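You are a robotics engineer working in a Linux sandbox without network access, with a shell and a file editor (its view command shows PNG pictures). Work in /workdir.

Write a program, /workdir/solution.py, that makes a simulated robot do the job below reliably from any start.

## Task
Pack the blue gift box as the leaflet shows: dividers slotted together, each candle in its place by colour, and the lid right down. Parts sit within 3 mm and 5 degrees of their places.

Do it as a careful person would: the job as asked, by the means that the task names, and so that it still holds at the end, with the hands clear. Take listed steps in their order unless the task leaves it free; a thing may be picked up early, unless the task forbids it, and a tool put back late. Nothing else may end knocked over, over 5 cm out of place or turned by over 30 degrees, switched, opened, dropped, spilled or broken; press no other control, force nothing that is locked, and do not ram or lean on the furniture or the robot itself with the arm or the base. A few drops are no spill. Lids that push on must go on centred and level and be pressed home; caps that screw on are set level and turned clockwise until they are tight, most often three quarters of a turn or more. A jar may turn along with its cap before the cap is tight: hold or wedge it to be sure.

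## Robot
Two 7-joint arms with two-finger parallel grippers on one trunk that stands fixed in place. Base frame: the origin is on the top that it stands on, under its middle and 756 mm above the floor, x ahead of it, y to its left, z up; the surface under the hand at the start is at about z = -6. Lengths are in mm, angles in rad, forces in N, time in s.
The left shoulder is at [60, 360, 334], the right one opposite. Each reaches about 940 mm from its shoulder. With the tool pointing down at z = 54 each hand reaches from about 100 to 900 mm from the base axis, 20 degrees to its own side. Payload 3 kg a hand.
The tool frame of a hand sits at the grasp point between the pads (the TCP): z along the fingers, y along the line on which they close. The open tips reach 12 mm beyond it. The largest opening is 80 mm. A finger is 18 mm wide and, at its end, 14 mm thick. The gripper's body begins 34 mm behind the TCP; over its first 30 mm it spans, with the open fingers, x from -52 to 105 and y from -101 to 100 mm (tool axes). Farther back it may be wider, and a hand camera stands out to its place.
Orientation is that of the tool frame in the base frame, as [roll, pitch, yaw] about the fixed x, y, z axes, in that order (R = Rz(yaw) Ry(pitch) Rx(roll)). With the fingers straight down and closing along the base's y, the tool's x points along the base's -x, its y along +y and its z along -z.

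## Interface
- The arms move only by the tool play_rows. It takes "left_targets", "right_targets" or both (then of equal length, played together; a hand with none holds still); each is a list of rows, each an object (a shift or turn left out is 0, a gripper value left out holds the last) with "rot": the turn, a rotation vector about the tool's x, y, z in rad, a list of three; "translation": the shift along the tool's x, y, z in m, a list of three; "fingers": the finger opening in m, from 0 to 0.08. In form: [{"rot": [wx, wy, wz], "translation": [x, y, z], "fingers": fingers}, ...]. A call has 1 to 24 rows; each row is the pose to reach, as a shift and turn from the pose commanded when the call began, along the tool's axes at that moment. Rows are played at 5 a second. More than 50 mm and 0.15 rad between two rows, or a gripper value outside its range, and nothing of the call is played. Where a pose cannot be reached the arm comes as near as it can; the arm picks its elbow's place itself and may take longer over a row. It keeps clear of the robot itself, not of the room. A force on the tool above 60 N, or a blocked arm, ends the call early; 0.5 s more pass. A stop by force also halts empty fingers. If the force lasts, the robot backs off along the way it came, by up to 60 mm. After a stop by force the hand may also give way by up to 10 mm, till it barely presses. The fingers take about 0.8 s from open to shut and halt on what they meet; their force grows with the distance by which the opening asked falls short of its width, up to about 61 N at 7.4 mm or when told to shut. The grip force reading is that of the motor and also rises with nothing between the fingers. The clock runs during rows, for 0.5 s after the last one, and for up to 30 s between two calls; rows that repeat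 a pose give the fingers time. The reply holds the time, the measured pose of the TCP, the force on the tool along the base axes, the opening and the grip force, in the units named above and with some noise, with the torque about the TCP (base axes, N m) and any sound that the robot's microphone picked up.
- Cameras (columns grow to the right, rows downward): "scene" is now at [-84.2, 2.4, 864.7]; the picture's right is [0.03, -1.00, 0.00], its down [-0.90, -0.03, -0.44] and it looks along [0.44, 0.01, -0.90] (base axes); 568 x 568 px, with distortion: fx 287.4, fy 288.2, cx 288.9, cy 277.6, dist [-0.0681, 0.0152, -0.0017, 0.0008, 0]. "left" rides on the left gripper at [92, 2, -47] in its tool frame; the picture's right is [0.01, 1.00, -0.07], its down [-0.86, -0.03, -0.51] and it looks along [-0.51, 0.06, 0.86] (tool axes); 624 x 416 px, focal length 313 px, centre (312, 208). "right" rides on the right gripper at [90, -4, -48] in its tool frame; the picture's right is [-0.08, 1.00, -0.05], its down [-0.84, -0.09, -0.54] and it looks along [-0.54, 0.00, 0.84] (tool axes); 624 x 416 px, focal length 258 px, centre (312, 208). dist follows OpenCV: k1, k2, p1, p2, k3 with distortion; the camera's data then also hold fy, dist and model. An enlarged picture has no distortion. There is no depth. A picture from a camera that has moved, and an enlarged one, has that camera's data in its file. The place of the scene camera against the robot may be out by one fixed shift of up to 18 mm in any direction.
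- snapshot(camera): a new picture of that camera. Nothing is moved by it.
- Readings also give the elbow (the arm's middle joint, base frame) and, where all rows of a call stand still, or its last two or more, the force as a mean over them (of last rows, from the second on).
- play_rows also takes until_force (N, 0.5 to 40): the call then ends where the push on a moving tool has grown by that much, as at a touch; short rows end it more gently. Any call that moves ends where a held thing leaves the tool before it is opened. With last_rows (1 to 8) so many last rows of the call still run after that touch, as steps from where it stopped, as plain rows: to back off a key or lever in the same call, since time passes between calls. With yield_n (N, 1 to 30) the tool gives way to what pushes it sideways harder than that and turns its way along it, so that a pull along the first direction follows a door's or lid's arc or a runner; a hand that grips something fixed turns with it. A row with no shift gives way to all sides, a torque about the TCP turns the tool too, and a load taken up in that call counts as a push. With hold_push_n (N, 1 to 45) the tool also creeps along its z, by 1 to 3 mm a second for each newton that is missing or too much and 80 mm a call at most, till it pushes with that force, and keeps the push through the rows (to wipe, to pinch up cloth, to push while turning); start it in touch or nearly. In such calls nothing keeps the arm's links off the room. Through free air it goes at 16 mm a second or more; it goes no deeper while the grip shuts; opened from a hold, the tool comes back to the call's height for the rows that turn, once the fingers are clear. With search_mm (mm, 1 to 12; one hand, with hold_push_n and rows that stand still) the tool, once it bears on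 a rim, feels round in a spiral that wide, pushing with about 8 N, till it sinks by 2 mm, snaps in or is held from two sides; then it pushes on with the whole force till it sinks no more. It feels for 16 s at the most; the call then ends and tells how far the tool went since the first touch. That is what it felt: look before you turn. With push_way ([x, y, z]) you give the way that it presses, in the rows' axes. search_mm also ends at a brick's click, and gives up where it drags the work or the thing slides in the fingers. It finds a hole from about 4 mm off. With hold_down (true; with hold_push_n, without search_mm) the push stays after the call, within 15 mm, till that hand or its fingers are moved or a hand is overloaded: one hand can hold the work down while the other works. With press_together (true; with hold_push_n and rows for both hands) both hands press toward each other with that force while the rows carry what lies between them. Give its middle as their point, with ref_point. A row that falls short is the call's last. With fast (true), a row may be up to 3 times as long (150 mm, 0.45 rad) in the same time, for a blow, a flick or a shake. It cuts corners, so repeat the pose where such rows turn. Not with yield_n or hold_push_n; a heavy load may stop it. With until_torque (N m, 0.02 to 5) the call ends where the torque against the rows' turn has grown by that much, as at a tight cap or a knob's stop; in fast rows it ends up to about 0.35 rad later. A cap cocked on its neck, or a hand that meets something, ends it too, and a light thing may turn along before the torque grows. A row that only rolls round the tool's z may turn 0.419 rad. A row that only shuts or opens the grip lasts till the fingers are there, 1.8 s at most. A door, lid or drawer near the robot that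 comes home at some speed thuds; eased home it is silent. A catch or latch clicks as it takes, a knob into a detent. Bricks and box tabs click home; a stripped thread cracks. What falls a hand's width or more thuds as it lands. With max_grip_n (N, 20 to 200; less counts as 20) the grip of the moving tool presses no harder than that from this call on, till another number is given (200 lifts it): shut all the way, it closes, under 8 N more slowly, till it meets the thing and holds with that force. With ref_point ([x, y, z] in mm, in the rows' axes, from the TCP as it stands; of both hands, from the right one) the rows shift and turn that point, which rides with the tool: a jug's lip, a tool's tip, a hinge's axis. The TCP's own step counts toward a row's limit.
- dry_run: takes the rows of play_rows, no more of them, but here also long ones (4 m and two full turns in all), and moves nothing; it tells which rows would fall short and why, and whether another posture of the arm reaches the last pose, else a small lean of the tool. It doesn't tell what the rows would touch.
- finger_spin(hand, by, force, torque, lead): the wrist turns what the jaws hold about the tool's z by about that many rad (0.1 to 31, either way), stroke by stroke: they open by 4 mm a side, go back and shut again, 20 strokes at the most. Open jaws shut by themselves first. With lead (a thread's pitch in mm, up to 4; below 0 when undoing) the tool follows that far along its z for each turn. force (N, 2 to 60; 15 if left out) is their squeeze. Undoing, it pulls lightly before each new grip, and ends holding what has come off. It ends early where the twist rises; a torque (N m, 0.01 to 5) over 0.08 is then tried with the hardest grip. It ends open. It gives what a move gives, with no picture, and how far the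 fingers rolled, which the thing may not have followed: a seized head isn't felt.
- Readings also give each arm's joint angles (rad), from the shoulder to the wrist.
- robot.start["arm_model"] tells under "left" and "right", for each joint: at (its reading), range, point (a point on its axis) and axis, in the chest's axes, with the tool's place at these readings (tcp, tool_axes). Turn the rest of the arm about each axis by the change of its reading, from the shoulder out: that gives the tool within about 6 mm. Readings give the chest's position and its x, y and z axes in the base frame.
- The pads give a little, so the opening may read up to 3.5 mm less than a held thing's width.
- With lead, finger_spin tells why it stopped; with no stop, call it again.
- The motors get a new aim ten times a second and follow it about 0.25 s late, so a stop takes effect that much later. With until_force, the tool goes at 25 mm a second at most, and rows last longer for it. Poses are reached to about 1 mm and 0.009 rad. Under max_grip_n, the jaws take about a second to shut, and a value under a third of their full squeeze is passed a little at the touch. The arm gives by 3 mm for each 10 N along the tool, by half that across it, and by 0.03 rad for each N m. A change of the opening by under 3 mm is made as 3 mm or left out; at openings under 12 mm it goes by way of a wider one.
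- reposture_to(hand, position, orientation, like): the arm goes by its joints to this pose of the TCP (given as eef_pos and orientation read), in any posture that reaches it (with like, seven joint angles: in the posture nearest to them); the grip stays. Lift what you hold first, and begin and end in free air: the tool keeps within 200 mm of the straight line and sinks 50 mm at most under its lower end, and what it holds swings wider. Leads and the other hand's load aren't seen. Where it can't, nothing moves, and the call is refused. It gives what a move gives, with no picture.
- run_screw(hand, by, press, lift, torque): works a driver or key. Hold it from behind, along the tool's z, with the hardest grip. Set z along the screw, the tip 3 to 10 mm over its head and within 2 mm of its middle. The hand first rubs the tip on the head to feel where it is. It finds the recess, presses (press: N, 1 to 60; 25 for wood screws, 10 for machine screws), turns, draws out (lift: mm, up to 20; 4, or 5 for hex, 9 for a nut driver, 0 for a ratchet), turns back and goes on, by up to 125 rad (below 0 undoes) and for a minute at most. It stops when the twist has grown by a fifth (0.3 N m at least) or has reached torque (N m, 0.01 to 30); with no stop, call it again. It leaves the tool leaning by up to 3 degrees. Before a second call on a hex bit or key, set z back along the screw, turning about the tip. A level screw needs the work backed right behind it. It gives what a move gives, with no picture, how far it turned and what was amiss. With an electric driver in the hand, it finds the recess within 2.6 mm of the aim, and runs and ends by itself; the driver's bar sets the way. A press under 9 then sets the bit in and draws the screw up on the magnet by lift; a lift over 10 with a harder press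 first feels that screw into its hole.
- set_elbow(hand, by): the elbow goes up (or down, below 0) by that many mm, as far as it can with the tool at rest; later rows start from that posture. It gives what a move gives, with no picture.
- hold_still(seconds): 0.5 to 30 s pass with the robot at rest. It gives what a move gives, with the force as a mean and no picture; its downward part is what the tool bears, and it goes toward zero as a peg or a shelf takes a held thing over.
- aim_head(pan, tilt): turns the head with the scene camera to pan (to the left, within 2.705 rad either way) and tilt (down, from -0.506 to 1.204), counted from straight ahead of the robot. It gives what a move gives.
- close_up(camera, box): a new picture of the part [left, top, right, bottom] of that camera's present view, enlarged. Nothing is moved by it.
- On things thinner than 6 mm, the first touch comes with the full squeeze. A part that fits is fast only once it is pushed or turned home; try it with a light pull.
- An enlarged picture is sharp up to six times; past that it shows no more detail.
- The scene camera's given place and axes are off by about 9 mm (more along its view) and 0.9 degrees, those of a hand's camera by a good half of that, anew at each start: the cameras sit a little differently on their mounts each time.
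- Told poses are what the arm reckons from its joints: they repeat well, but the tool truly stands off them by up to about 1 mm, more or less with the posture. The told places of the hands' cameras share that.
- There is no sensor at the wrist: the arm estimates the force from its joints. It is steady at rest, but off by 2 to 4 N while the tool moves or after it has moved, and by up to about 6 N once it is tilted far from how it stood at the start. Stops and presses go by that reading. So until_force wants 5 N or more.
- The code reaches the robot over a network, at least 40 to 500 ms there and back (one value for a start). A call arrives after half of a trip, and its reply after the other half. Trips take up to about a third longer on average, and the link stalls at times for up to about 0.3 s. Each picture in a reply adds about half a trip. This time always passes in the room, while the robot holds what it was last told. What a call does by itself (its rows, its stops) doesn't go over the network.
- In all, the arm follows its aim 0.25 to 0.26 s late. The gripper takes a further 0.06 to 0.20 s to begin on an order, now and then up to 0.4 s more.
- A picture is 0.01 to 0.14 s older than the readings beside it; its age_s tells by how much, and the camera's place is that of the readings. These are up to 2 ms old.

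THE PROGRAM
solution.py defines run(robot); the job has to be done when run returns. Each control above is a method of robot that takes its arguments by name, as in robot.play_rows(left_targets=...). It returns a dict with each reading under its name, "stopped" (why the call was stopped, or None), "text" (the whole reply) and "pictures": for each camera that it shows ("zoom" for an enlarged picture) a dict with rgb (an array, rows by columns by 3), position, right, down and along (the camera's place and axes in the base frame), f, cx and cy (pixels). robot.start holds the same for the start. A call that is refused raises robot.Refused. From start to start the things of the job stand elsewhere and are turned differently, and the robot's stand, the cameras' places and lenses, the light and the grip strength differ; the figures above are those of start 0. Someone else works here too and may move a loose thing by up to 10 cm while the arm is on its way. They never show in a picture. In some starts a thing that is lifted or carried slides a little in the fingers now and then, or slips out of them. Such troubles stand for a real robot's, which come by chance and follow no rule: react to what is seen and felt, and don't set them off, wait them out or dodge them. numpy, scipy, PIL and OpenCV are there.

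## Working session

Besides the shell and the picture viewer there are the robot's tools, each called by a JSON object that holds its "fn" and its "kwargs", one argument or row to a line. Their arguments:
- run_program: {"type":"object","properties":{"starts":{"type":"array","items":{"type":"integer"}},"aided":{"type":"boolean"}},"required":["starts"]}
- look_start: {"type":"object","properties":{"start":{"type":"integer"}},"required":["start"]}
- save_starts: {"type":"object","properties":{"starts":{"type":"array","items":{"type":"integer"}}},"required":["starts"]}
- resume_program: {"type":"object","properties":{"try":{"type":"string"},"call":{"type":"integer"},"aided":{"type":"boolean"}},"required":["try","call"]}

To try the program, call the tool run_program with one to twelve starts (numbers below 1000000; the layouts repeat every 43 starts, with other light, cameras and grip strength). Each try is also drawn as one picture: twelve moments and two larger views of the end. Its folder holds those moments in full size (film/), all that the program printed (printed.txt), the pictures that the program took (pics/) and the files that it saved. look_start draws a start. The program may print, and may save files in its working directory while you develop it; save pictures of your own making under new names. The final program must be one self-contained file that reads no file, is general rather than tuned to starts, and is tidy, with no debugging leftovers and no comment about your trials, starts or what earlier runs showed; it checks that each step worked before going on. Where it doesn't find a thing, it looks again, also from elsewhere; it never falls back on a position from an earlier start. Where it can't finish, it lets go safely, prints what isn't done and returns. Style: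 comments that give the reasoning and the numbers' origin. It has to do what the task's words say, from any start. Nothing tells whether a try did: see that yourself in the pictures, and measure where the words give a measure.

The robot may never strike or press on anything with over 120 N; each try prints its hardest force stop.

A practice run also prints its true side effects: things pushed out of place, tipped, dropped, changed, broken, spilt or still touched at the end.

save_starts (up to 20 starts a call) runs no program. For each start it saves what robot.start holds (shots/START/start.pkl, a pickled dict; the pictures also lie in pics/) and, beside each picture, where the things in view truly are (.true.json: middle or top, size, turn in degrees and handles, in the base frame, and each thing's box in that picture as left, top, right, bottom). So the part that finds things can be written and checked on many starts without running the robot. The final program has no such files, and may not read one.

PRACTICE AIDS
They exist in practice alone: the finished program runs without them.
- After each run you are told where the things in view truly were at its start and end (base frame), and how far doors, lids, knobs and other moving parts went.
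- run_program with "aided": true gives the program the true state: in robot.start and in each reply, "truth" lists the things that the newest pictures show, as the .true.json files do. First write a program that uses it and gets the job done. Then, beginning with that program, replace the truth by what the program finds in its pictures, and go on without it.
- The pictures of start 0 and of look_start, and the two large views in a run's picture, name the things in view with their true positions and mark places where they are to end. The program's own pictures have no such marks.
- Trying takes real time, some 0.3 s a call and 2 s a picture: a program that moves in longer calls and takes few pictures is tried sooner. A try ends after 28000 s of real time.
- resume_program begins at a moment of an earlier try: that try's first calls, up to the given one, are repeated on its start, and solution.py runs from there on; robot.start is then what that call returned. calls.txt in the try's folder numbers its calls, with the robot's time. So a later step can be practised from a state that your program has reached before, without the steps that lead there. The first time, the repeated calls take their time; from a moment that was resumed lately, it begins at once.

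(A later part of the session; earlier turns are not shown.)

View /workdir/m3.png

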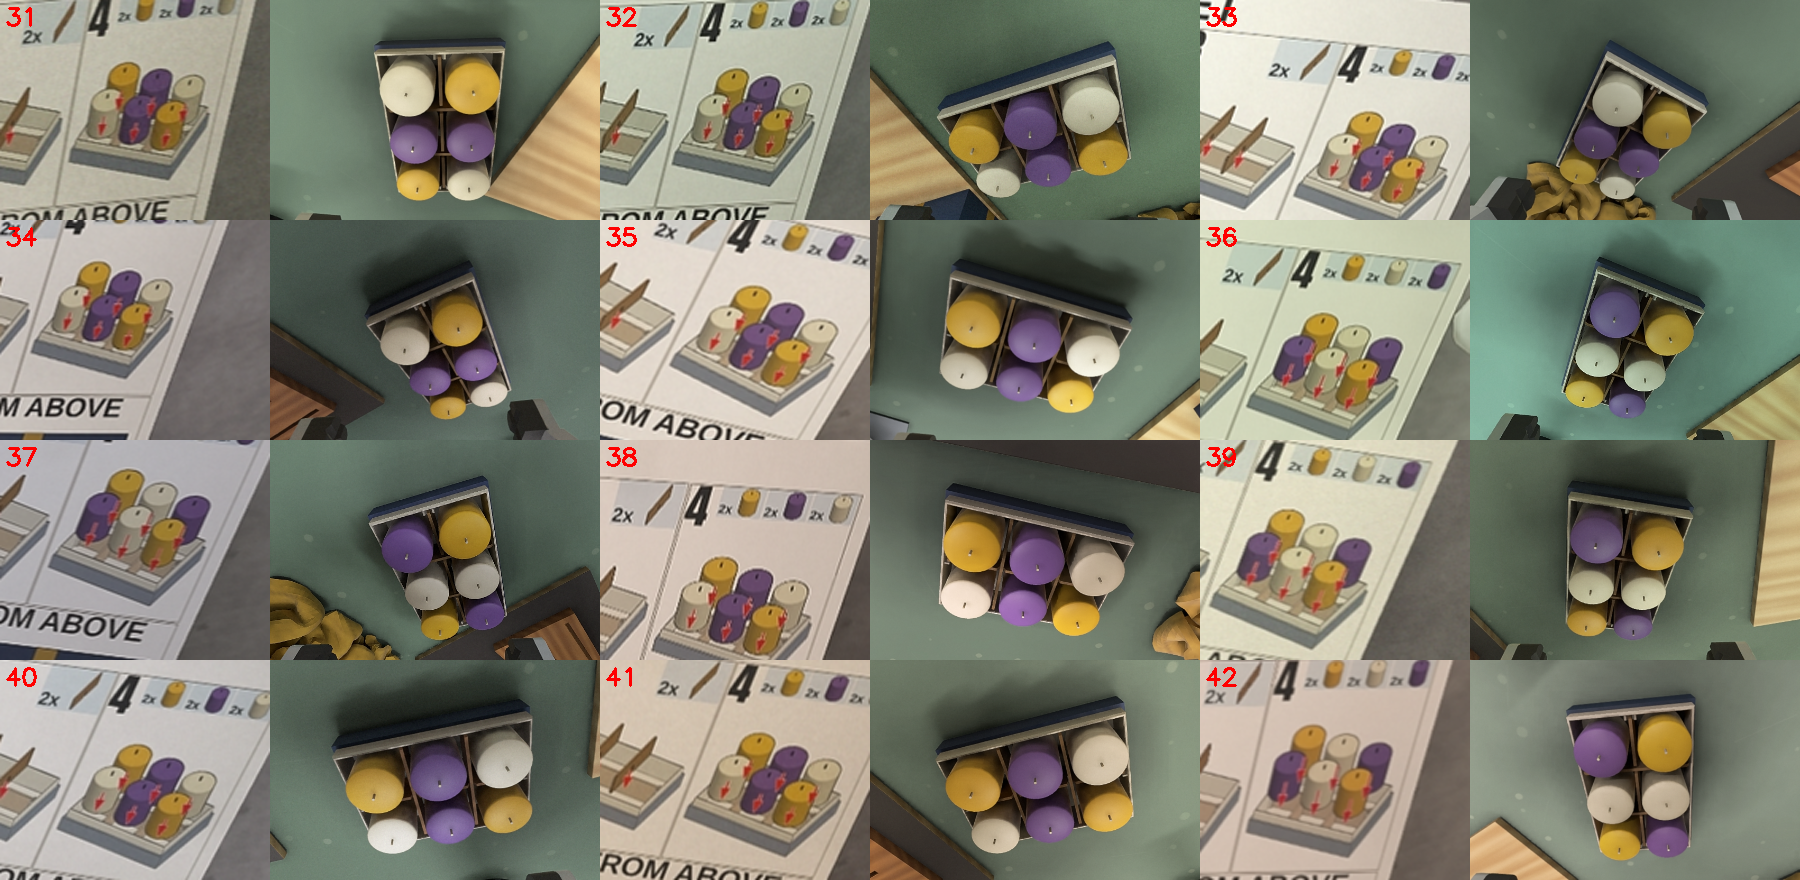

